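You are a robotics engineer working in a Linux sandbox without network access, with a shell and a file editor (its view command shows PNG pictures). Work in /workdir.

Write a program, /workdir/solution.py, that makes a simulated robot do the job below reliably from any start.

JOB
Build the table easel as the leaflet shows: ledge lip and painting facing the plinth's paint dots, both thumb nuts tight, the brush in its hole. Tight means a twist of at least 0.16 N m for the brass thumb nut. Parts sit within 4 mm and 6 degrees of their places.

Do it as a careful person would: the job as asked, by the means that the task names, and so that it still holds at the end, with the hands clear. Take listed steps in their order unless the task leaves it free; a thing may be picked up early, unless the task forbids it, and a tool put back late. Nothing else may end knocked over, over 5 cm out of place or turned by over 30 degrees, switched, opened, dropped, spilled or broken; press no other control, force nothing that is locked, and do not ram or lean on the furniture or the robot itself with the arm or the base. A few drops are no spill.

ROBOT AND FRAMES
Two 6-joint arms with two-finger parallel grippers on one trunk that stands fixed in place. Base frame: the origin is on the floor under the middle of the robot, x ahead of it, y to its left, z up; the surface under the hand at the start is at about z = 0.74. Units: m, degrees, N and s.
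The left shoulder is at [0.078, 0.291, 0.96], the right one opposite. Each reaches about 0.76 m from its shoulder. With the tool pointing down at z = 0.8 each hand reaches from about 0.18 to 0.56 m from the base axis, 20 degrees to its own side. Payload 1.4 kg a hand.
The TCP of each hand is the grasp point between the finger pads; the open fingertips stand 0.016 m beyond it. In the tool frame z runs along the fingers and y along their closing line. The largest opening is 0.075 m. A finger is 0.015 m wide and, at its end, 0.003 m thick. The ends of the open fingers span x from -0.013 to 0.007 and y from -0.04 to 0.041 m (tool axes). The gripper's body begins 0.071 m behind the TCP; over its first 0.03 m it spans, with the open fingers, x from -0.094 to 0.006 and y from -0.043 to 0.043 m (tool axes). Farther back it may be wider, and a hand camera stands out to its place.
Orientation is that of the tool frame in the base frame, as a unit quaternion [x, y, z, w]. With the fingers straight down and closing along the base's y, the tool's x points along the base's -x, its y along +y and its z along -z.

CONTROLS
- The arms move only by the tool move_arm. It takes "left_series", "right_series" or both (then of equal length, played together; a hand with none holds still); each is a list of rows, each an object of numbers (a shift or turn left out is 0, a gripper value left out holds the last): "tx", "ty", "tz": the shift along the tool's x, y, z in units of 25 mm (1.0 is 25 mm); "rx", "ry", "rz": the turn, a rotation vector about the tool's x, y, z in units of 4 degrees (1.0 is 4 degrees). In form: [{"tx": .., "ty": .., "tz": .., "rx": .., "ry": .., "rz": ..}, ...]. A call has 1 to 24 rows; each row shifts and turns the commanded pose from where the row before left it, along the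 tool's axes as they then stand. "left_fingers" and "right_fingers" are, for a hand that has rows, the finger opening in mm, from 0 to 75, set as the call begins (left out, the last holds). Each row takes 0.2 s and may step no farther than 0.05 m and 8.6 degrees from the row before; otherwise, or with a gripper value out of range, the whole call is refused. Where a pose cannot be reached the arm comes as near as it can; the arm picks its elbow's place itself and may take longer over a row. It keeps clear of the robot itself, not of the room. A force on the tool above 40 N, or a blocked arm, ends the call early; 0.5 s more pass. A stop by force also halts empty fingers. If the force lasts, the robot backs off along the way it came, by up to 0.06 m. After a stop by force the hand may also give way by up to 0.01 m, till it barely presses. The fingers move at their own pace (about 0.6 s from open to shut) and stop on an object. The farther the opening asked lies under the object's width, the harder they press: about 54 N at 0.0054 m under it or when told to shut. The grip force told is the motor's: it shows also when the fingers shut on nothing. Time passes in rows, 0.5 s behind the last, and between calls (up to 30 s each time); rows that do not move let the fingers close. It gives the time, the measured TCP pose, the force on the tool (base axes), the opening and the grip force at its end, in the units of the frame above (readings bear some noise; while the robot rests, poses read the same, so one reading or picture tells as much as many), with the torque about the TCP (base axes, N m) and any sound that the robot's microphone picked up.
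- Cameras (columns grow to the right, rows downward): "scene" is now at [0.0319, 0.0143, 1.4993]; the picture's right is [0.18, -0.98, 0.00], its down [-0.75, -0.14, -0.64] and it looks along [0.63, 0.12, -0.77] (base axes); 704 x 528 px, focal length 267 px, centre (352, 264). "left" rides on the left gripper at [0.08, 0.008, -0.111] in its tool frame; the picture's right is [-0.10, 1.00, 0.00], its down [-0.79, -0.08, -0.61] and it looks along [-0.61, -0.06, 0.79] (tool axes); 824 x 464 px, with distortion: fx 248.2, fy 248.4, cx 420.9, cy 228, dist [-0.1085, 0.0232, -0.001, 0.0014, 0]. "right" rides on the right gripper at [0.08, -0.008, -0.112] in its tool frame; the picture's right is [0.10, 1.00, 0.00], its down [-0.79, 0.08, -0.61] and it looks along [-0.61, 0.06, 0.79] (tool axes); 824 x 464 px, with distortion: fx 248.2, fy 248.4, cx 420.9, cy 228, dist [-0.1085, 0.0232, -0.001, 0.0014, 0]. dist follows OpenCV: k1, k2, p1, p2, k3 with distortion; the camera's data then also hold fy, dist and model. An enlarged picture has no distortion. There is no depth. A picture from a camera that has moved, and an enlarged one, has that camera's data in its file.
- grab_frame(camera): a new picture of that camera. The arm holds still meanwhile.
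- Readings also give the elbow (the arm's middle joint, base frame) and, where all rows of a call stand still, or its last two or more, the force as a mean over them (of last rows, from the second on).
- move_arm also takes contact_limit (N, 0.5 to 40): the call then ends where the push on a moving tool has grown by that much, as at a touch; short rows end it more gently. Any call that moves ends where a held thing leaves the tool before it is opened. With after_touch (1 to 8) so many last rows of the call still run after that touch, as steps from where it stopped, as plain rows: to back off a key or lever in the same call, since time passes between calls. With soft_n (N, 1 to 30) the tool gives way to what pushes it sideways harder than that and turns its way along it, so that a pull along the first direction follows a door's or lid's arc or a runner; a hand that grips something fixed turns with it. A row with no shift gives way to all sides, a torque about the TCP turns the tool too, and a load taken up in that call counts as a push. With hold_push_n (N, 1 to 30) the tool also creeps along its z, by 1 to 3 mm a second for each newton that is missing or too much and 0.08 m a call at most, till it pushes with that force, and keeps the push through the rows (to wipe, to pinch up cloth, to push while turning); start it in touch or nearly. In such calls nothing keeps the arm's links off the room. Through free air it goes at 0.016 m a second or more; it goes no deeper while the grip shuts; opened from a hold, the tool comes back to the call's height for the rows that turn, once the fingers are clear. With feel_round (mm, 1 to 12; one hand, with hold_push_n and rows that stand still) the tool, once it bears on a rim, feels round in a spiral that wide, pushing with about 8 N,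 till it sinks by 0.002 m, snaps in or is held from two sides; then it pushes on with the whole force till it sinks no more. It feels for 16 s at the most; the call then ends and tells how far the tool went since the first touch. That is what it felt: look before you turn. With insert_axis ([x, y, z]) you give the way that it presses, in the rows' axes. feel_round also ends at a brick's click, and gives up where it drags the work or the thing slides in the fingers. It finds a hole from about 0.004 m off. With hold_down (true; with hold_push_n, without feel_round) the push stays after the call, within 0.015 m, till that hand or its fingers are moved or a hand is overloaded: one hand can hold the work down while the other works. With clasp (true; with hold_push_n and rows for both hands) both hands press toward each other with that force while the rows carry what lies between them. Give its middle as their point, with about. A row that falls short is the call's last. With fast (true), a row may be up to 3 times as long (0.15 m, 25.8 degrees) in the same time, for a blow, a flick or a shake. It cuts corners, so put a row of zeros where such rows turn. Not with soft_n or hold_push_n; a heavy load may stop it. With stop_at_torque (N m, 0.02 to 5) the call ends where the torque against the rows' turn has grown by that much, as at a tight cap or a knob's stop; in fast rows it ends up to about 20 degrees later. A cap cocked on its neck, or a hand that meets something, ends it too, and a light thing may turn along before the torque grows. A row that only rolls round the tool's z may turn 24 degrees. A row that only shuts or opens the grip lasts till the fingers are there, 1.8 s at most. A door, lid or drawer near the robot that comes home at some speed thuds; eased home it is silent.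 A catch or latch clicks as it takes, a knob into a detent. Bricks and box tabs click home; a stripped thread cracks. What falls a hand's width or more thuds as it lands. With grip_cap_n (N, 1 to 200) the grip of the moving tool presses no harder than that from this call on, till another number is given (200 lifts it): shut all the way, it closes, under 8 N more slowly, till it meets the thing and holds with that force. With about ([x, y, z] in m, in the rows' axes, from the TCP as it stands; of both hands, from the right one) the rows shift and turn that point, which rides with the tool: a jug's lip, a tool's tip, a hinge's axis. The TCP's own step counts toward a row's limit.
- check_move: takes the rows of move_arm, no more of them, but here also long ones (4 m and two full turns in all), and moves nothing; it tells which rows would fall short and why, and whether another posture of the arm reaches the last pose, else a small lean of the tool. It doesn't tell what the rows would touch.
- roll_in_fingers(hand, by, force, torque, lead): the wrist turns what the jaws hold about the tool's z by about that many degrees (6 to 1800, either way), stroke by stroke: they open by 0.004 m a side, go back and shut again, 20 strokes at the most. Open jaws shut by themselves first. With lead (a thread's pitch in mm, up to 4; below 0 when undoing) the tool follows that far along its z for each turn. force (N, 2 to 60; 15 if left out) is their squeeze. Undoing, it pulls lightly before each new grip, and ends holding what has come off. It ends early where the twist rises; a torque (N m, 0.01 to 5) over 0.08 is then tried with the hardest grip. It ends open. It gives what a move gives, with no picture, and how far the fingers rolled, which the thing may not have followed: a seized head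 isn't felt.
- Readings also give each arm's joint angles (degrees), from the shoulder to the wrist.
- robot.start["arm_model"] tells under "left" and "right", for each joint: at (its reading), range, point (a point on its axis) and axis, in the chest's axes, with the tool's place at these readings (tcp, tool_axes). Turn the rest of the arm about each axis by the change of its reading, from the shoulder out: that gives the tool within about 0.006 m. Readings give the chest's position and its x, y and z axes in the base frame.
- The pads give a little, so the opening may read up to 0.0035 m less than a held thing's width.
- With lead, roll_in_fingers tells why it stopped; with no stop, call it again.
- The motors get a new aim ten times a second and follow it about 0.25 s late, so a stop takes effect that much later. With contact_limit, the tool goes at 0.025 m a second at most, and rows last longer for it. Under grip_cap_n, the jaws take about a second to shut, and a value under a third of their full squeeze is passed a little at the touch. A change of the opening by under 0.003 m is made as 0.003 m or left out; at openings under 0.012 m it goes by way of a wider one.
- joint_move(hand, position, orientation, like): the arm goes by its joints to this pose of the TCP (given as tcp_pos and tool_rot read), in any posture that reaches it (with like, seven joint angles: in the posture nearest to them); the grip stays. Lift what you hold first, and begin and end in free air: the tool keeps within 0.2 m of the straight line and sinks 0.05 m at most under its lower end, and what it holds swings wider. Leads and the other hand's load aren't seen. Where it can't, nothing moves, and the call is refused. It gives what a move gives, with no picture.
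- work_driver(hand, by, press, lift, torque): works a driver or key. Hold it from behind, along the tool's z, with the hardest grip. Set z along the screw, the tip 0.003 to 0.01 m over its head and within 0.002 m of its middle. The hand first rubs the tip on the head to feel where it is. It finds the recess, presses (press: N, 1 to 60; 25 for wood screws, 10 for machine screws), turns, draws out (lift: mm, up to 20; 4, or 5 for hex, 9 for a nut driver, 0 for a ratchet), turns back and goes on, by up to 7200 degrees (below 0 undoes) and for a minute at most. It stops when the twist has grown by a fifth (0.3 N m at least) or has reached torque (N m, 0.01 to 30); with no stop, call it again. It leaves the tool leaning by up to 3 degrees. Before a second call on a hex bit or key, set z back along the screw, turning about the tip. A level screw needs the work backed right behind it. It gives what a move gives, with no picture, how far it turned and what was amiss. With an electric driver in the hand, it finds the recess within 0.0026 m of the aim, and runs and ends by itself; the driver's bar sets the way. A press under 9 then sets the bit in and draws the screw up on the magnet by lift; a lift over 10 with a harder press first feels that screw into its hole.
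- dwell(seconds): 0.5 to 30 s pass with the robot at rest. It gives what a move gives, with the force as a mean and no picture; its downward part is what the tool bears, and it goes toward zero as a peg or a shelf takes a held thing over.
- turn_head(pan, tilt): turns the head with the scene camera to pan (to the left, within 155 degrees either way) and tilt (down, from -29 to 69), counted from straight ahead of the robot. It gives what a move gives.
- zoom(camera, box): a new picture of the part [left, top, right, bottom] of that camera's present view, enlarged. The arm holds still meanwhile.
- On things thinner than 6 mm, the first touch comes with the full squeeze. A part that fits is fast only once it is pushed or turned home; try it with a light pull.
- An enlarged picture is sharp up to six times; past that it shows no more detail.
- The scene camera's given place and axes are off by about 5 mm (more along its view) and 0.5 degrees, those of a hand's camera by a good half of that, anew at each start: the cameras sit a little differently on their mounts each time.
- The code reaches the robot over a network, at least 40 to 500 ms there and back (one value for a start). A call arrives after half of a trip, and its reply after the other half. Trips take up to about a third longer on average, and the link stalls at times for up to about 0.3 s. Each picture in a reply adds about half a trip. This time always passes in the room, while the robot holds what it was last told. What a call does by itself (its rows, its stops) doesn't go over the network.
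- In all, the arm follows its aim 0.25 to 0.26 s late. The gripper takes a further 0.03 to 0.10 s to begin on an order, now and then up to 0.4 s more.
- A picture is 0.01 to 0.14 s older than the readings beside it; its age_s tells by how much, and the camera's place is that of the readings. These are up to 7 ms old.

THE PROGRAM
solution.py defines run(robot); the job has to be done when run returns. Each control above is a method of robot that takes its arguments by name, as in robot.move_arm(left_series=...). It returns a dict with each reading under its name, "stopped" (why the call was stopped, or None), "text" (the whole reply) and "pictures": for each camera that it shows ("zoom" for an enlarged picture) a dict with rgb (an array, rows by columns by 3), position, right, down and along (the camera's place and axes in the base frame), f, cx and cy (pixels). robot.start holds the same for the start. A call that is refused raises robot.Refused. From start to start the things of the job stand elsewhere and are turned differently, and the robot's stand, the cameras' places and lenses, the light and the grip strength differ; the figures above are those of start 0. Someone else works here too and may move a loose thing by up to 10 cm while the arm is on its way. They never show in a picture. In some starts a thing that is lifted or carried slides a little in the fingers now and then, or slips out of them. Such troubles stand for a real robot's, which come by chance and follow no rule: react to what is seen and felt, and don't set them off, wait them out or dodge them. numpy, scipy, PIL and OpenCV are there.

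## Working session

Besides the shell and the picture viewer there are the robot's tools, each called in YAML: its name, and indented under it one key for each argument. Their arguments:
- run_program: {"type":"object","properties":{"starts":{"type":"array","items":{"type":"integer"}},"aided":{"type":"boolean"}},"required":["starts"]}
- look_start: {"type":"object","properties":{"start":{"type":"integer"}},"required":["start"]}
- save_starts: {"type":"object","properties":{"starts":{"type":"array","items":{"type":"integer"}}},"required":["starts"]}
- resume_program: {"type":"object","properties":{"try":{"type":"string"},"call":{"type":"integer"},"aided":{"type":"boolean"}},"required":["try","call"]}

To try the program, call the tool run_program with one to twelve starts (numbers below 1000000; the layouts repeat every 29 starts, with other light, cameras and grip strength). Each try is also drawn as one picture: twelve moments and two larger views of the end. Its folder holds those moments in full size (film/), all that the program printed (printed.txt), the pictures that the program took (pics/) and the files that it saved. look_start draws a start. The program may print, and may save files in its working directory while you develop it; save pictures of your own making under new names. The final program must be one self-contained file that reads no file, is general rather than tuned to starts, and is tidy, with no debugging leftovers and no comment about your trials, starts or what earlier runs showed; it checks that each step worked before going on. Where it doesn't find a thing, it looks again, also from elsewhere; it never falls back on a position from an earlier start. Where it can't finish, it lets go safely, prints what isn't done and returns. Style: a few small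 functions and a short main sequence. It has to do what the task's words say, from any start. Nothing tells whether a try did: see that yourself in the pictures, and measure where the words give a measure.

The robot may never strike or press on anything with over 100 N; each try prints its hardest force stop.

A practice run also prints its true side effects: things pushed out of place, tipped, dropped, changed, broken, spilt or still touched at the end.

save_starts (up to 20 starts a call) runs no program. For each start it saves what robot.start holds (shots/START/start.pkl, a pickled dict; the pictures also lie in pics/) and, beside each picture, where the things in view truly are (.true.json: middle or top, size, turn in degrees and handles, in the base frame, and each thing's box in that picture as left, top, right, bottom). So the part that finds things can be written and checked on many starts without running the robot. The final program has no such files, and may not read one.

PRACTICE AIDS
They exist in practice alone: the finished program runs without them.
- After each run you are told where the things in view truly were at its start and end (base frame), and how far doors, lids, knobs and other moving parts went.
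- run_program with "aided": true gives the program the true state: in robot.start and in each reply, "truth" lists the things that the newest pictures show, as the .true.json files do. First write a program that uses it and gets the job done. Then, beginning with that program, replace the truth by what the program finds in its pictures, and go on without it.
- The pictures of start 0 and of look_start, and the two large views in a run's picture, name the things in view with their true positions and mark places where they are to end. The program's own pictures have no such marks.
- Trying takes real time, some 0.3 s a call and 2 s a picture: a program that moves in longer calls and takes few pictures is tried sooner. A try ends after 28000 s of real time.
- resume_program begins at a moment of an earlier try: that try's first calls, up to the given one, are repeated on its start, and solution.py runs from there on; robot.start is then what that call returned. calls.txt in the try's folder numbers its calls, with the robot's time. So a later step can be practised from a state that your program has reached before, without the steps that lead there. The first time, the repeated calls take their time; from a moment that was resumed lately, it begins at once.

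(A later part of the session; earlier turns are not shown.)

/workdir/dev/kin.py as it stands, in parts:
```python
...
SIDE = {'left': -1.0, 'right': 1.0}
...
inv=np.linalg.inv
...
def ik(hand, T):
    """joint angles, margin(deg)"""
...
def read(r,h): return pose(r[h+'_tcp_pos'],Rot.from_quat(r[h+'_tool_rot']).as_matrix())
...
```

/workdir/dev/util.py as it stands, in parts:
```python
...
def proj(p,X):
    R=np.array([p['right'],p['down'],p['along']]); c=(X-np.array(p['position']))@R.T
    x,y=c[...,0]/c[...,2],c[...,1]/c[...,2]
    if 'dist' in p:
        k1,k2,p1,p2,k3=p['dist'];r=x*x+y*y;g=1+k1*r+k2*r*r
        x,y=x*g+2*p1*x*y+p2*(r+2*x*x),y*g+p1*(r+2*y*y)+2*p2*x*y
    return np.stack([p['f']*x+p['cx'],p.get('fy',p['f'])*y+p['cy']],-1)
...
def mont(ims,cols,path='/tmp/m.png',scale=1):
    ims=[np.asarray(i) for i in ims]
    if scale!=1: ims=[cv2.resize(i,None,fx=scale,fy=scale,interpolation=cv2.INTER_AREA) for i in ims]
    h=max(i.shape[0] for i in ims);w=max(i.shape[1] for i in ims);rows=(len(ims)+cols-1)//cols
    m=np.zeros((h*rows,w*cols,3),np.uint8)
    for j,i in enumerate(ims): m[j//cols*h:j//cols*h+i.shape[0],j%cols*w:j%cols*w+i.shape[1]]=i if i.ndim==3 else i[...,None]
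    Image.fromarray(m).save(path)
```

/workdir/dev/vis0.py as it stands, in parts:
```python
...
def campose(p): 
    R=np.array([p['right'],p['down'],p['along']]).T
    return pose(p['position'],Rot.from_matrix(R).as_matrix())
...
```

View /workdir/start0/pics/000_scene.png

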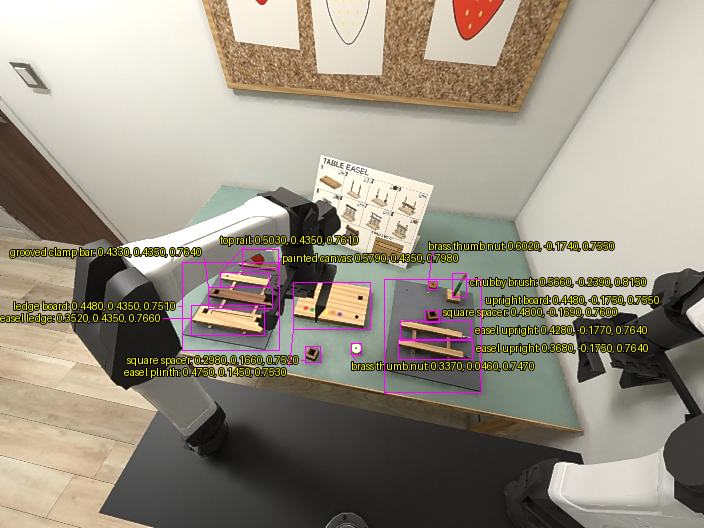

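```bash
cd /workdir/dev; cat > v1.py <<'E'
from util import *
ims=[]
for s in (2,3,5,6,7,8,11,13,14,15,18,19):
    L=pickle.load(open(f'../runs/007_start{s}/log.pkl','rb'))
    res=.001;c=(.48,.05);hx,hy=.33,.65
    xs=c[0]+np.arange(hx,-hx,-res);ys=c[1]+np.arange(hy,-hy,-res)
    X=np.stack([*np.meshgrid(xs,ys,indexing='ij'),np.full((len(xs),len(ys)),.76)],-1)
    out=np.zeros(X.shape,np.uint8)
    for p in [L['scene']]+L['tiles']:
        u=proj(p,X).astype(np.float32);h,w=p['rgb'].shape[:2]
        ok=(u[...,0]>1)&(u[...,1]>1)&(u[...,0]<w-2)&(u[...,1]<h-2)
        out[ok]=cv2.remap(p['rgb'],u[...,0],u[...,1],cv2.INTER_CUBIC)[ok]
    ims.append(out)
    if s==2: print([(p['rgb'].shape,p['f']) for p in L['tiles']],L['plinth']['f'],L['scene']['position'])
mont(ims[:6],2,'/tmp/m1.png',.75);mont(ims[6:],2,'/tmp/m2.png',.75)
E
python3 v1.py
```

```text
[((528, 704, 3), 910.0), ((528, 704, 3), 1015.3), ((528, 704, 3), 1031.1), ((528, 704, 3), 1267.5), ((528, 704, 3), 1372.4), ((528, 704, 3), 1283.8)] 2051.5 [0.02 0.01 1.49]
```

View /tmp/m1.png

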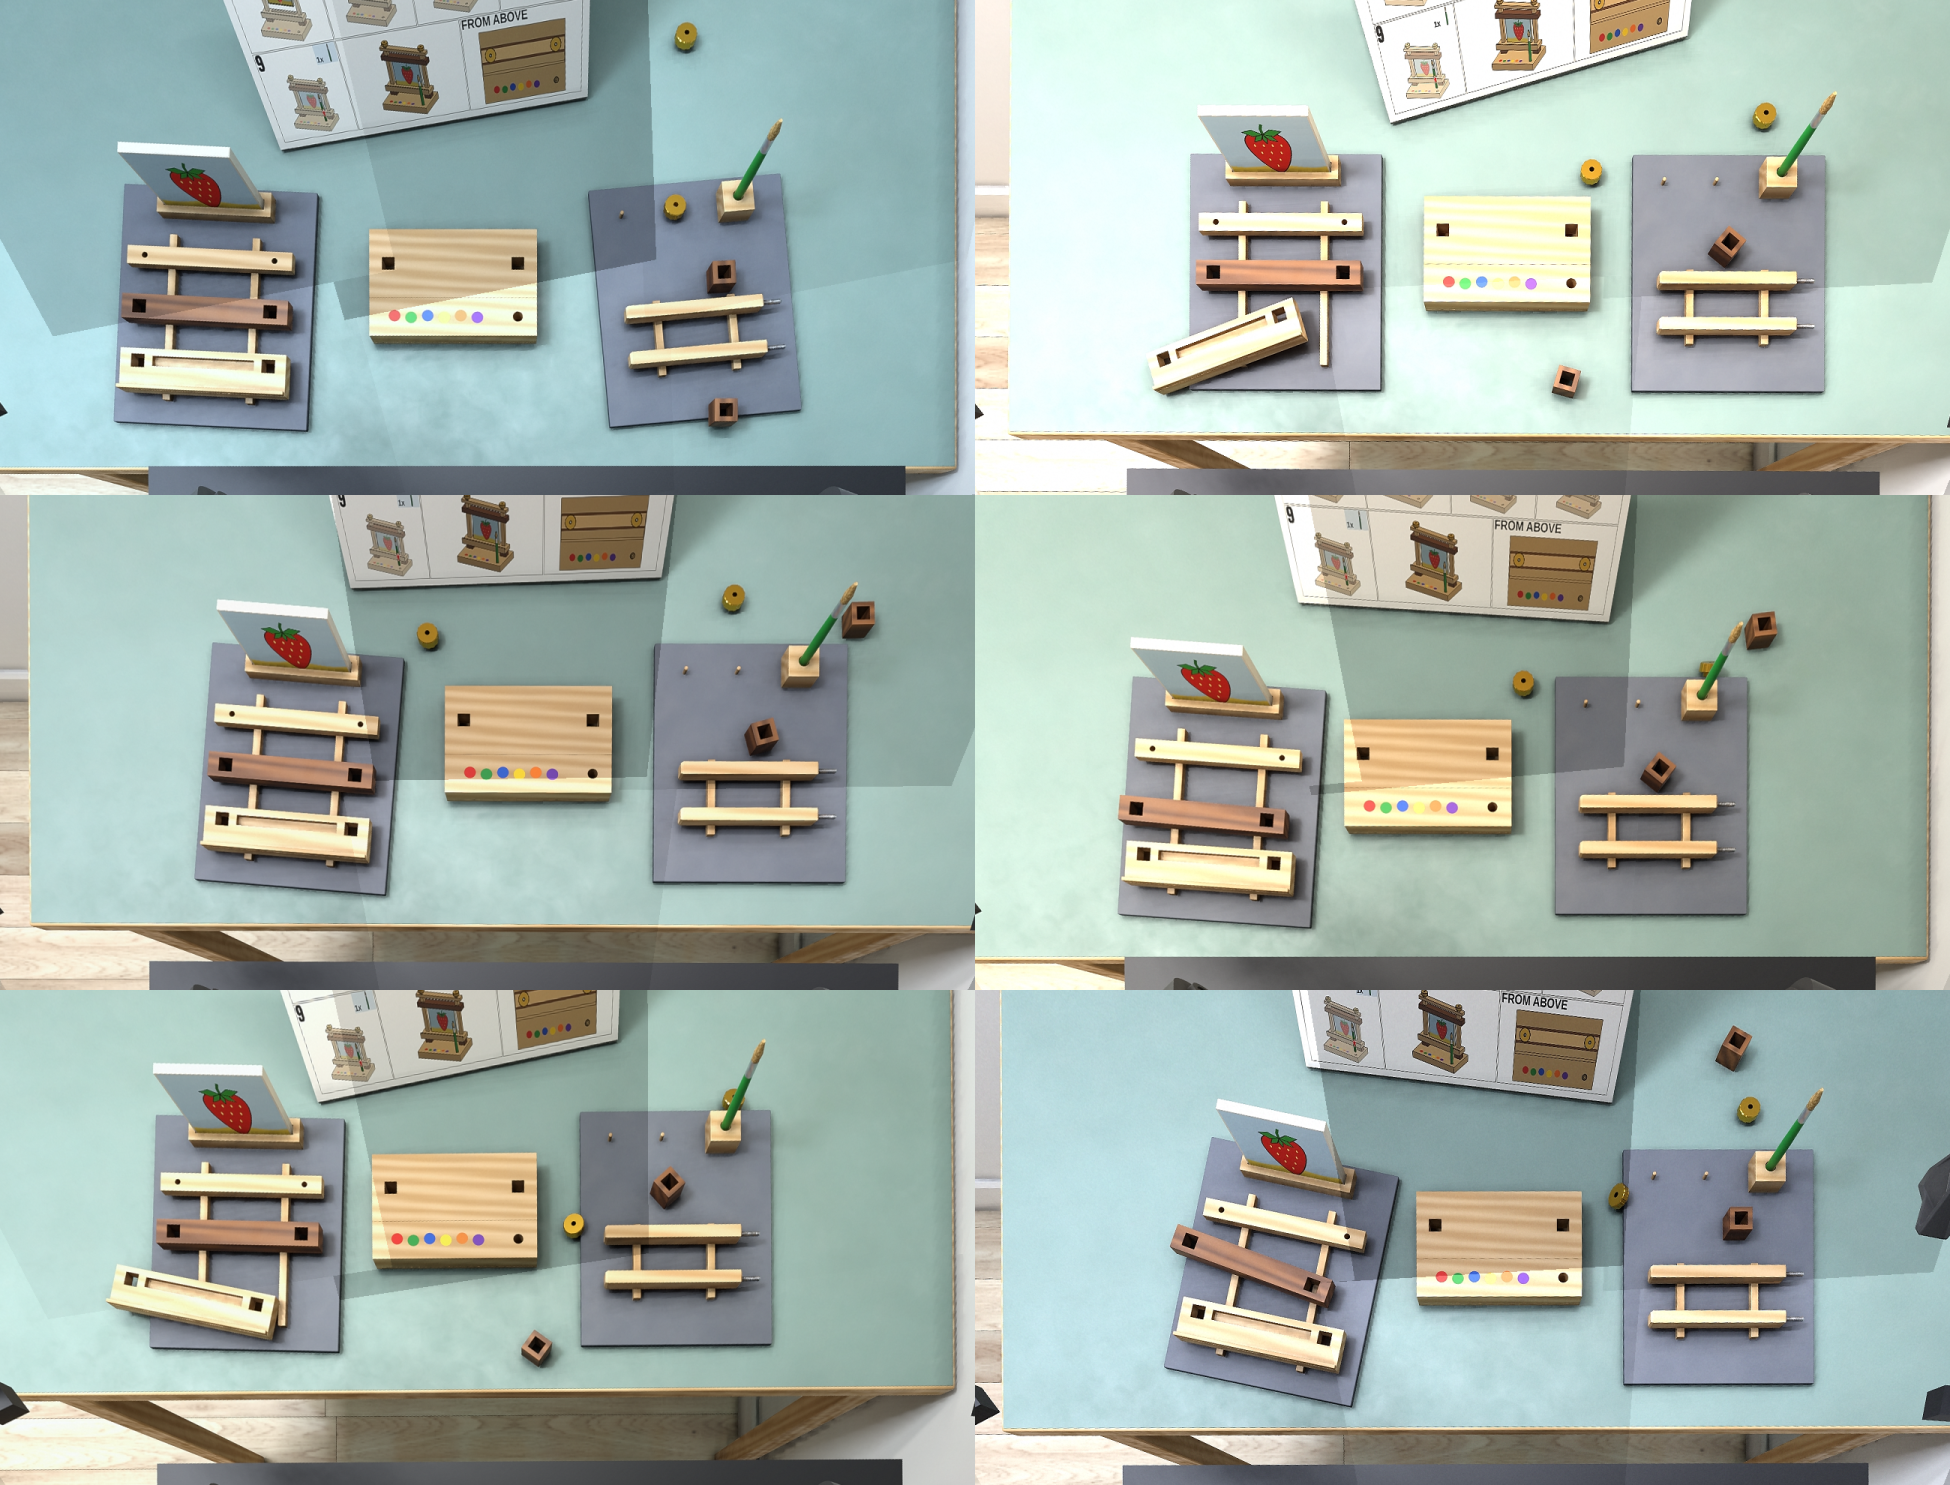

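View /tmp/m2.png

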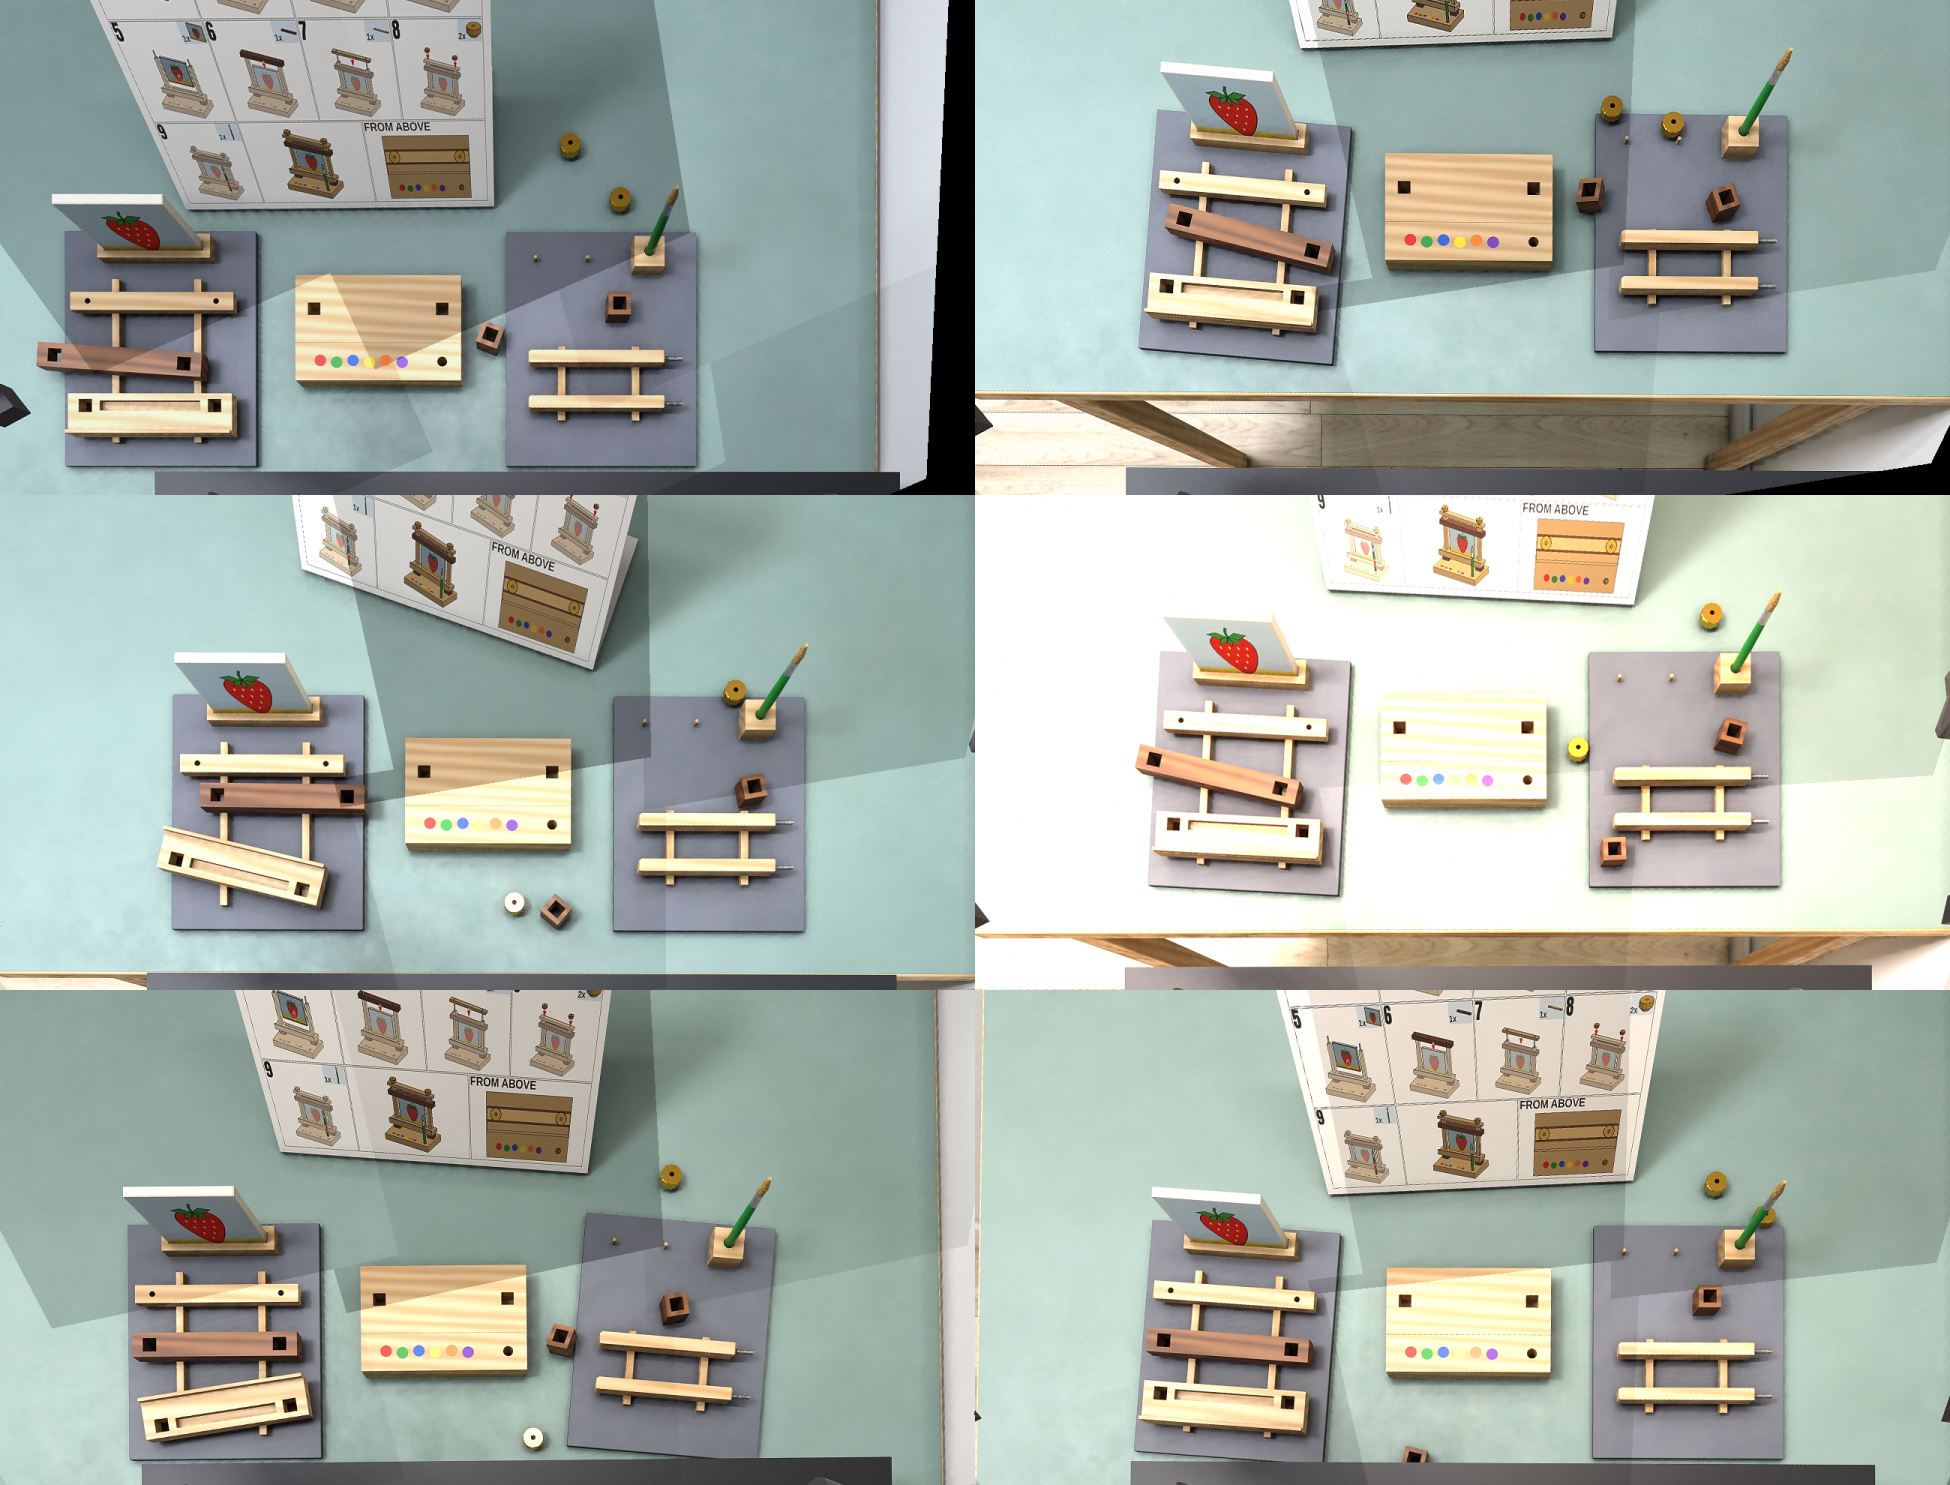

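```bash
cd /workdir/dev; cat > v2.py <<'E'
from vis0 import *
for s in (0,3,7,12):
    S=pickle.load(open(f'../shots/{s}/start.pkl','rb'))
    for h in SIDE:
        C=inv(read(S,h))@campose(S['pictures'][h]);p=S['pictures'][h]
        print(s,h,C[:3,3]*1000,Rot.from_matrix(C[:3,:3]).as_rotvec(degrees=True),p['f'],p['cx'],p['cy'],p['dist'])
print({k:(v if k!='rgb' else v.shape) for k,v in p.items()})
L=pickle.load(open('../runs/006_start0/log.pkl','rb'))
for k in ('nut','foot'):
  for p in L[k][:2]: print(k,{k:(v if k!='rgb' else v.shape) for k,v in p.items() if k in('along','f','cx','cy','rgb','position')})
L=pickle.load(open(f'../runs/007_start3/log.pkl','rb'))
for t in L['truth2']: print({k:v for k,v in t.items() if k not in('box',)})
for s in (1,6):
    pl,log=pickle.load(open(f'../runs/005_start{s}/log.pkl','rb'))
    for h in SIDE:
        Q=np.array([(ik(h,c)[0],ik(h,read(r,h))[0]) for hh,c,r,p in log if hh==h])
        d=np.diff(Q[:,0],axis=0);e=(Q[:,1]-Q[:,0])[1:]
        for j in range(6):
            a=e[d[:,j]>3,j];b=e[d[:,j]<-3,j]
            print(s,h,j,'up %.2f+-%.2f down %.2f+-%.2f'%(a.mean(),a.std(),b.mean(),b.std()),end=' | ' if j%3<2 else '\n')
E
python3 v2.py; cat exp2.py | head -40
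```

```text
0 left [  79.82    7.16 -111.63] [-28.43 -31.37  91.67] 248.2 420.9 228.0 [-0.11  0.02 -0.    0.    0.  ]
0 right [  80.27   -8.35 -110.91] [-30.54 -27.64  81.12] 248.2 420.9 228.0 [-0.11  0.02 -0.    0.    0.  ]
3 left [  80.9     8.25 -112.17] [-28.42 -31.23  91.91] 248.2 420.9 228.0 [-0.11  0.02 -0.    0.    0.  ]
3 right [  80.46   -7.09 -111.  ] [-30.62 -27.56  81.19] 248.2 420.9 228.0 [-0.11  0.02 -0.    0.    0.  ]
7 left [  80.69    7.32 -112.14] [-28.46 -31.29  91.7 ] 248.2 420.9 228.0 [-0.11  0.02 -0.    0.    0.  ]
7 right [  80.91   -7.92 -110.94] [-30.64 -27.63  81.12] 248.2 420.9 228.0 [-0.11  0.02 -0.    0.    0.  ]
12 left [  80.6     7.83 -111.06] [-28.46 -31.43  91.67] 248.2 420.9 228.0 [-0.11  0.02 -0.    0.    0.  ]
12 right [  79.57   -8.53 -110.82] [-30.68 -27.83  81.03] 248.2 420.9 228.0 [-0.11  0.02 -0.    0.    0.  ]
{'position': array([ 0.18, -0.47,  1.08]), 'right': array([-0.1 ,  1.  , -0.01]), 'down': array([0.79, 0.08, 0.61]), 'along': array([ 0.6 ,  0.05, -0.79]), 'f': 248.2, 'cx': 420.9, 'cy': 228.0, 'fy': 248.4, 'dist': array([-0.11,  0.02, -0.  ,  0.  ,  0.  ]), 'model': 'radial', 'age_s': 0.039, 'rgb': (464, 824, 3)}
nut {'position': array([ 0.25, -0.07,  0.82]), 'along': array([ 0.66,  0.75, -0.07]), 'f': 248.2, 'cx': 420.9, 'cy': 228.0, 'rgb': (464, 824, 3)}
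nut {'position': array([ 0.25, -0.07,  0.82]), 'along': array([ 0.66,  0.75, -0.07]), 'f': 708.8, 'cx': 312.5, 'cy': 522.6, 'rgb': (460, 824, 3)}
foot {'position': array([ 0.29, -0.14,  0.9 ]), 'along': array([ 0.81,  0.37, -0.45]), 'f': 248.2, 'cx': 420.9, 'cy': 228.0, 'rgb': (464, 824, 3)}
foot {'position': array([ 0.29, -0.14,  0.9 ]), 'along': array([ 0.81,  0.37, -0.45]), 'f': 674.7, 'cx': 319.6, 'cy': 621.0, 'rgb': (460, 824, 3)}
{'name': 'easel upright', 'centre': [0.375, -0.308, 0.764], 'size': [0.016, 0.016, 0.206], 'yaw': -87.0, 'tilt': 90, 'foot_top_z': [0.756, 0.772]}
{'name': 'square spacer', 'centre': [0.305, -0.085, 0.752], 'size': [0.03, 0.03, 0.024], 'yaw': -16.0, 'tilt': 0, 'foot_top_z': [0.74, 0.764]}
{'name': 'easel upright', 'centre': [0.435, -0.308, 0.764], 'size': [0.016, 0.016, 0.206], 'yaw': -87.0, 'tilt': 90, 'foot_top_z': [0.756, 0.772]}
{'name': 'square spacer', 'centre': [0.482, -0.297, 0.76], 'size': [0.03, 0.03, 0.024], 'yaw': 50.0, 'tilt': 0, 'foot_top_z': [0.748, 0.772]}
{'name': 'easel ledge', 'centre': [0.345, 0.368, 0.765], 'size': [0.216, 0.054, 0.02], 'yaw': -73.0, 'tilt': 7, 'foot_top_z': [0.742, 0.787]}
{'name': 'painted canvas', 'centre': [0.586, 0.295, 0.798], 'size': [0.13, 0.012, 0.1], 'yaw': -90.0, 'tilt': 0, 'foot_top_z': [0.748, 0.848]}
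{'name': 'grooved clamp bar', 'centre': [0.44, 0.295, 0.764], 'size': [0.216, 0.032, 0.016], 'yaw': -90.0, 'tilt': 0, 'foot_top_z': [0.756, 0.772]}
{'name': 'top rail', 'centre': [0.51, 0.295, 0.761], 'size': [0.216, 0.024, 0.01], 'yaw': -90.0, 'tilt': 0, 'foot_top_z': [0.756, 0.766]}
{'name': 'chubby brush', 'centre': [0.575, -0.365, 0.815], 'size': [0.012, 0.012, 0.135], 'yaw': -90.0, 'tilt': 0, 'foot_top_z': [0.748, 0.883]}
{'name': 'brass thumb nut', 'centre': [0.589, -0.118, 0.747], 'size': [0.028, 0.028, 0.015], 'yaw': -147.0, 'tilt': 0, 'foot_top_z': [0.74, 0.755]}
{'name': 'brass thumb nut', 'centre': [0.666, -0.351, 0.747], 'size': [0.028, 0.028, 0.015], 'yaw': -42.0, 'tilt': 0, 'foot_top_z': [0.74, 0.755]}
{'name': 'upright board', 'centre': [0.455, -0.305, 0.755], 'size': [0.26, 0.32, 0.03], 'yaw': -90.0, 'tilt': 0, 'foot_top_z': [0.74, 0.77]}
1 left 0 up -0.21+-0.16 down 0.22+-0.25 | 1 left 1 up -0.39+-0.43 down 0.14+-0.38 | 1 left 2 up 0.01+-0.39 down 0.66+-0.39
1 left 3 up -0.26+-0.34 down 0.09+-0.37 | 1 left 4 up -0.24+-0.21 down 0.24+-0.15 | 1 left 5 up -0.24+-0.24 down 0.32+-0.30
1 right 0 up -0.14+-0.09 down -0.00+-0.14 | 1 right 1 up -0.46+-0.47 down 0.25+-0.36 | 1 right 2 up -0.32+-0.44 down 0.45+-0.49
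1 right 3 up -0.14+-0.37 down 0.45+-0.32 | 1 right 4 up -0.29+-0.33 down 0.18+-0.24 | 1 right 5 up -0.29+-0.28 down 0.18+-0.25
6 left 0 up -0.03+-0.21 down 0.20+-0.17 | 6 left 1 up -0.46+-0.42 down 0.21+-0.25 | 6 left 2 up -0.10+-0.43 down 0.66+-0.36
6 left 3 up -0.31+-0.21 down -0.06+-0.37 | 6 left 4 up 0.02+-0.21 down 0.47+-0.27 | 6 left 5 up -0.14+-0.25 down 0.24+-0.25
6 right 0 up -0.03+-0.14 down 0.12+-0.12 | 6 right 1 up -0.35+-0.43 down 0.42+-0.31 | 6 right 2 up -0.09+-0.44 down 0.52+-0.51
6 right 3 up -0.40+-0.28 down 0.05+-0.36 | 6 right 4 up -0.20+-0.28 down 0.25+-0.36 | 6 right 5 up -0.30+-0.25 down 0.06+-0.23
import pickle,time,os
np.set_printoptions(precision=2,suppress=True,linewidth=170)
class A:
    def __init__(s,robot,h): s.robot=robot; s.h=h; s.r=robot.start; s.cmd=read(s.r,h)
    def send(s,path,tag='',fingers=None,**kw):
        rows=[];T=s.cmd
        for P in path: rows.append(row(T,P));T=P
        if fingers is not None: kw[s.h+'_fingers']=fingers
        s.r=s.robot.move_arm(**{s.h+'_series':rows},**kw); s.cmd=T
        d,w=delta(T,read(s.r,s.h))
        m=[s.r[k] for k in s.r if 'reach' in k]
        if tag or m or s.r['stopped']: print(tag,s.r['time_s'],'err',d*1000,'dq',ik(s.h,read(s.r,s.h))[0]-ik(s.h,T)[0],'F',s.r[s.h+'_ft_force'],s.r['stopped'] or '',m or '')
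    def go(s,T,tag='',step=0.03,**kw):
        d,w=delta(s.cmd,T); n=int(max(np.linalg.norm(d)/step,np.linalg.norm(w)/7))+1
        qa,qb=ik(s.h,s.cmd)[0],ik(s.h,T)[0];n=int(n*1.2)+1
        path=[fk(s.h,qa+(qb-qa)*(i+1)/n) for i in range(n)]
        for i in range(0,n,24): s.send(path[i:i+24],tag,**kw)
    def dither(s,mode):
        q=ik(s.h,s.cmd)[0];a=np.array([.6,1.3,-1.3,1.3,.6,.8])
        if mode==0: k=[(-1)**i*v for i,v in enumerate(np.linspace(1.6,.3,14))]
        if mode==1: k=np.repeat([(-1)**i*v for i,v in enumerate(np.linspace(1.2,.3,10))],2)
        if mode==2: k=[(-1)**i*v for i,v in enumerate(np.linspace(2.2,.6,22))]
        s.send([fk(s.h,q+a*v) for v in k]+[s.cmd],'dith%d'%mode)
def run(robot):
    t0=time.time();print(t0)
    pl=[t for t in robot.start['truth'] if 'plinth' in t['name']][0]['centre'];pl=np.array(pl)
    arms={h:A(robot,h) for h in SIDE};rng=np.random.default_rng(1);log=[]
    park={h:tool([0.3,-0.5*SIDE[h],1.02],-25*SIDE[h],15) for h in SIDE}
    for h in SIDE: arms[h].go(park[h])
    for h in SIDE:
        a=arms[h];n=0
        while n<18:
            T=tool([pl[0]+rng.uniform(-.2,.03),pl[1]+rng.uniform(-.2,.2),rng.uniform(.9,1.02)],rng.uniform(-90,90),rng.uniform(-10,50),rng.uniform(-30,30))
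            if ik(h,T)[1]<6: continue
            C=T@pose([.08,0,-.1115],np.array([[0,1,0],[-.791,0,-.612],[-.612,0,.791]]).T)
            c=(inv(C)@np.r_[pl,1])[:3]
            if not(c[2]>.1 and abs(c[0]/c[2])<1 and -.55<c[1]/c[2]<-.15 and C[2,3]>.92): continue
            a.go(T,'go')
            if n%2: a.dither(n//2%3)
            r=robot.grab_frame(camera=h);n+=1
```

```bash
cd /workdir/dev; cat > v2.py <<'E'
from vis0 import *
for s in (1,6):
    pl,log=pickle.load(open(f'../runs/005_start{s}/log.pkl','rb'))
    S=pickle.load(open(f'../shots/{s}/start.pkl','rb'))
    for h in SIDE:
        C=np.array([inv(read(r,h))@campose(p) for hh,c,r,p in log if hh==h])
        v=np.c_[C[:,:3,3]*1000,Rot.from_matrix(C[:,:3,:3]).as_rotvec(degrees=True)]
        C=inv(read(S,h))@campose(S['pictures'][h])
        print(s,h,v.mean(0),v.std(0),C[:3,3]*1000)
print(repr(p['along'].tolist()) if 0 else log[0][3]['along'].tolist(),log[0][3]['position'].tolist(),log[0][2].keys())
print(log[0][2]['text'])
E
python3 v2.py; python3 -c "import scipy,numpy,cv2;print(scipy.__version__,numpy.__version__,cv2.__version__)"; python3 --version
```

```text
1 left [  80.49    7.98 -112.19  -28.51  -31.39   91.76] [0.31 0.47 0.2  0.07 0.08 0.09] [  80.95    8.12 -111.87]
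1 right [  80.3    -7.24 -110.96  -30.62  -27.76   81.01] [0.56 0.28 0.29 0.08 0.06 0.09] [  80.43   -7.39 -111.06]
6 left [  79.47    8.31 -111.92  -28.42  -31.34   91.85] [0.4  0.61 0.31 0.07 0.05 0.06] [  79.57    8.14 -111.89]
6 right [  79.84   -8.2  -110.74  -30.58  -27.76   81.17] [0.56 0.6  0.56 0.12 0.1  0.1 ] [  79.26   -8.11 -111.01]
[0.5586, 0.2951, -0.7752] [0.1899, 0.1818, 1.0901] dict_keys(['stopped', 'text', 'time_s', 'left_tcp_pos', 'left_tool_rot', 'left_ft_force', 'left_moment', 'left_width', 'left_grip_force', 'left_joint angles', 'left_elbow', 'right_tcp_pos', 'right_tool_rot', 'right_ft_force', 'right_moment', 'right_width', 'right_grip_force', 'right_joint angles', 'right_elbow', "left joints allow a turn about the tool's z of", 'chest position', 'chest axes', 'head pan, tilt', 'pictures'])
time_s: 7.9
left_tcp_pos: [0.2636, 0.2201, 0.9795]
left_tool_rot: [-0.288, 0.958, 0.002, 0.013]
left_ft_force: [2.8, 0.1, 0.3]
left_moment: [-0.02, -0.01, -0.06]
left_width: 0.075
left_grip_force: 0.0
left_joint angles: [13.7, -6.6, 0.0, 110.7, 74.8, 91.0, 47.1]
left_elbow: [0.0501, 0.3021, 1.2221]
right_tcp_pos: [0.297, -0.4942, 1.0172]
right_tool_rot: [0.208, 0.971, -0.02, 0.118]
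right_ft_force: [-1.7, 3.5, -2.1]
right_moment: [-0.11, 0.03, 0.09]
right_width: 0.0749
right_grip_force: 0.1
right_joint angles: [-39.5, 5.2, 0.0, 89.8, 71.9, 85.9, -14.8]
right_elbow: [0.0938, -0.3282, 1.2228]
left joints allow a turn about the tool's z of: [180.0, -70.0]
chest position: [0.0, 0.0001, 0.9603]
chest axes: [[1.0, 0.0, 0.0], [0.0, 1.0, 0.0], [0.0, 0.0, 1.0]]
head pan, tilt: [5.2, 55.5]
1.16.1 2.3.5 4.12.0
Python 3.13.15
```

```bash
mkdir -p /workdir/src; cd /workdir/src; cat > a_geometry.py <<'E'
"""Builds the table easel.

Lengths are in mm and angles in degrees; a pose is a 4 x 4 matrix. The parts are found by fitting
their outlines to the pictures, and the same fits calibrate the soft arms against the plinth.
"""
import itertools

import cv2
import numpy as np
from numpy.linalg import inv, norm
from scipy.spatial import ConvexHull
from scipy.spatial.transform import Rotation

cv2.setNumThreads(1)
rng = np.random.default_rng(0)


class Trouble(Exception):
    """A step did not work."""


# ---------------------------------------------------------------- poses

def shift(x=0.0, y=0.0, z=0.0):
    x, y, z = np.broadcast_arrays(x, y, z)
    T = np.zeros(x.shape + (4, 4)) + np.eye(4)
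    T[..., 0, 3], T[..., 1, 3], T[..., 2, 3] = x, y, z
    return T


def turn(axis, angle):
    i, j = {'x': (1, 2), 'y': (2, 0), 'z': (0, 1)}[axis]
    a = np.radians(angle)
    T = np.zeros(np.shape(a) + (4, 4)) + np.eye(4)
    T[..., i, i] = T[..., j, j] = np.cos(a)
    T[..., j, i], T[..., i, j] = np.sin(a), -np.sin(a)
    return T


def pose(place, rotation):
    T = shift(*np.moveaxis(np.asarray(place, float), -1, 0))
    T[..., :3, :3] = rotation.as_matrix()
    return T


def twist(v):
    """The pose of a shift v[:3] and a rotation vector v[3:]."""
    v = np.array(v, float)
    return pose(v[..., :3], Rotation.from_rotvec(v[..., 3:], degrees=True))


def untwist(T):
    return np.concatenate([T[..., :3, 3], Rotation.from_matrix(T[..., :3, :3]).as_rotvec(degrees=True)], -1)


def apply(T, points):
    return points @ np.swapaxes(T[..., :3, :3], -1, -2) + T[..., None, :3, 3]


def between(A, B, steps):
    """Poses on the straight way from A (left out) to B."""
    return A @ twist(np.linspace(0, 1, steps + 1)[1:, None] * untwist(inv(A) @ B))


def products(*lists):
    """Every product of one pose from each list."""
    out = np.eye(4)[None]
    for poses in lists:
        out = (out[:, None] @ np.reshape(poses, (1, -1, 4, 4))).reshape(-1, 4, 4)
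    return out


def pointing(heading, tilt):
    """Tool orientations: fingers down, then swung by tilt toward the heading."""
    return products(turn('z', heading), turn('y', 180 - np.asarray(tilt, float)))


def yaw(T):
    return np.degrees(np.arctan2(T[1, 0] - T[0, 1], T[0, 0] + T[1, 1]))


def lean(T):
    return np.degrees(np.arccos(np.clip(T[..., 2, 2], -1, 1)))


E
cat > b_shapes.py <<'E'
# ---------------------------------------------------------------- shapes

def square(x, y, half_x, half_y=None):
    return np.array([[-1, -1], [1, -1], [1, 1], [-1, 1]]) * [half_x, half_y or half_x] + [x, y]


def circle(x, y, radius, corners=24):
    a = np.arange(corners) * 2 * np.pi / corners
    return np.c_[np.cos(a), np.sin(a)] * radius + [x, y]


def level(outline, *heights):
    return np.vstack([np.c_[outline, np.full(len(outline), z)] for z in heights])


def box(x, y, z):
    return np.array(list(itertools.product(x, y, z)), float)


class Shape:
    """Convex solids with points along their edges, and spots whose colour is known."""

    def __init__(self, spacing=3.0):
        self.spacing, self.solids = spacing, []
        self.edges = np.zeros((0, 4, 3))  # point, direction and the normals of the two faces
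        self.spots, self.spot_colours = np.zeros((0, 2, 3)), np.zeros(0, int)  # point and normal

    def _edge(self, a, b, normals):
        count = max(1, round(norm(b - a) / self.spacing))
        rows = [[a + (b - a) * (i + 0.5) / count, (b - a) / norm(b - a), *normals] for i in range(count)]
        self.edges = np.concatenate([self.edges, rows])

    def _spots(self, points, normal, colour):
        if colour:
            self.spots = np.concatenate([self.spots, [[p, normal] for p in points]])
            self.spot_colours = np.r_[self.spot_colours, [COLOURS.index(colour)] * len(points)]

    def solid(self, corners, colour=None):
        hull = ConvexHull(corners)
        normals = hull.equations[:, :3]
        self.solids.append(np.unique(hull.equations.round(5), axis=0))
        for i, (triangle, neighbours) in enumerate(zip(hull.simplices, hull.neighbors)):
            for k, j in enumerate(neighbours):
                if j > i and normals[i] @ normals[j] < 0.9999:
                    self._edge(*corners[np.delete(triangle, k)], normals[[i, j]])
            a, b, c = corners[triangle]
            count = int(norm(np.cross(b - a, c - a)) / (16 * self.spacing ** 2) + rng.random())
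            if count:
                self._spots(rng.dirichlet([2, 2, 2], count) @ [a, b, c], normals[i], colour)
        self.planes = np.vstack(self.solids)
        self.firsts = np.cumsum([0] + [len(s) for s in self.solids[:-1]])
        self.low, self.high = self.edges[:, 0].min(0), self.edges[:, 0].max(0)
        return self

    def mark(self, outline, z, colour='dark', facing=1):
        """A hole, groove or dot in a level face."""
        ring, normal = level(outline, z), np.array([0, 0, facing])
        for a, b in zip(ring, np.roll(ring, -1, 0)):
            self._edge(a, b, [normal, normal])
        keep = ~np.all((self.spots[:, 0] > ring.min(0) - 1) & (self.spots[:, 0] < ring.max(0) + 1), 1)
        self.spots, self.spot_colours = self.spots[keep], self.spot_colours[keep]
        inner = ring[::max(1, len(ring) // 4)]
        self._spots(ring.mean(0) + 0.35 * (inner - ring.mean(0)), normal, colour)
        return self

    def distance(self, points):
        """About how far points lie outside the shape (below 0: inside)."""
        heights = points @ self.planes[:, :3].T + self.planes[:, 3]
        return np.maximum.reduceat(heights, self.firsts, -1).min(-1)

    def hides(self, eye, points, grow):
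        """Whether the shape, grown a little, stands between the eye and each point."""
        here = points @ self.planes[:, :3].T + self.planes[:, 3] - grow
        there = self.planes[:, :3] @ eye + self.planes[:, 3] - grow
        crossing = here / (here - there + 1e-9)
        enters = np.maximum.reduceat(np.where(here > 0, np.where(there > 0, 2, crossing), 0), self.firsts, 1)
        leaves = np.minimum.reduceat(np.where((there > 0) & (here <= 0), crossing, 1), self.firsts, 1)
        return (enters < leaves).any(1)


COLOURS = ['dark', 'wood', 'walnut', 'brass', 'green', 'red', 'board']
TABLE = 740.0
POST_X, POST_Y, BRUSH_HOLE = 25.0, 85.0, (-45.0, -85.0)


def plinth_shape():
    shape = Shape(5).solid(box((-70, 70), (-110, 110), (-26, 0)), 'wood').mark(circle(*BRUSH_HOLE, 6.6, 16), 0)
    for y in (-POST_Y, POST_Y):
        shape.mark(square(POST_X, y, 8.3), 0)
    for i, colour in enumerate(['red', 'green', None, None, None, None]):
        shape.mark(circle(-43.7 - 2 * (i % 2), 76.5 - 21.75 * i, 7.6, 12), 0, colour)
    return shape


def bar_shape(x, height, hole, colour):
    shape = Shape().solid(box(x, (-108, 108), (0, height)), colour)
    for y in (-POST_Y, POST_Y):
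        shape.mark(hole + [0, y], height).mark(hole + [0, y], 0, facing=-1)
    return shape


def board_shape(*fittings):
    shape = Shape(8).solid(box((-160, 160), (-130, 130), (0, 8)), 'board')
    for corners in fittings:
        shape.solid(corners, 'wood')
    return shape


def hand_shape(opening):
    """Fingers, body, motor and camera, in the tool frame."""
    shape = Shape(7)
    for side in (-1, 1):
        sections = [((-2, 6), 3, 16), ((-16, 7), 7, 0), ((-88, 7), 30, -58)]
        rings = [box(x, side * (opening / 2 + np.array([0, thick])), [z]) for x, thick, z in sections]
        shape.solid(np.vstack(rings[:2])).solid(np.vstack(rings[1:]))
    wide = max(45, opening / 2 + 35)
    shape.solid(box((-94, 7), (-wide, wide), (-101, -58))).solid(level(circle(-44, 0, 35, 8), -200, -101))
    return shape.solid(box((-10, 90), (-14, 14), (-140, -126))).solid(box((79, 105), (-21, 21), (-140, -112)))


SHAPES = {
    'plinth': plinth_shape(),
    'upright': Shape().solid(np.vstack([level(square(0, 0, 6), 0, 180), level(square(0, 0, 8), 2, 178)]), 'wood')
    .solid(level(circle(0, 0, 3, 12), 180, 206)),
    'spacer': Shape(2).solid(level(square(0, 0, 15), 0, 24), 'walnut')
    .mark(square(0, 0, 8.7), 24).mark(square(0, 0, 8.7), 0, facing=-1),
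    'ledge': bar_shape((-38, 16), 16, square(0, 0, 8.7), 'wood').mark(square(0, 0, 6.6, 66), 16, None)
    .solid(box((-38, -34), (-108, 108), (16, 20))),
    'canvas': Shape().solid(box((-6, 6), (-65, 65), (0, 100))),
    'clamp bar': bar_shape((-16, 16), 16, square(0, 0, 8.7), 'walnut').mark(square(0, 0, 6.6, 66), 0, None, -1),
    'rail': bar_shape((-12, 12), 10, circle(0, 0, 3.75, 12), 'wood'),
    'nut': Shape(2).solid(level(circle(0, 0, 14, 32), 5, 15), 'brass').solid(level(circle(0, 0, 7), 0, 5), 'brass')
    .mark(circle(0, 0, 3.2, 12), 15),
    'brush': Shape().solid(level(circle(0, 0, 6, 16), 0, 95), 'green').solid(level(circle(0, 0, 5, 16), 95, 135)),
}


E
cd ../dev; cat > v3.py <<'E'
from util import *
L=pickle.load(open('../runs/006_start0/log.pkl','rb'))
mont([L[k][1]['rgb'] for k in ('nut','foot','stud','brush','spacer','canvas','ledge')]+[L['grip0'][0]['rgb']],2)
E
python3 v3.py
```

```text
(no output)
```

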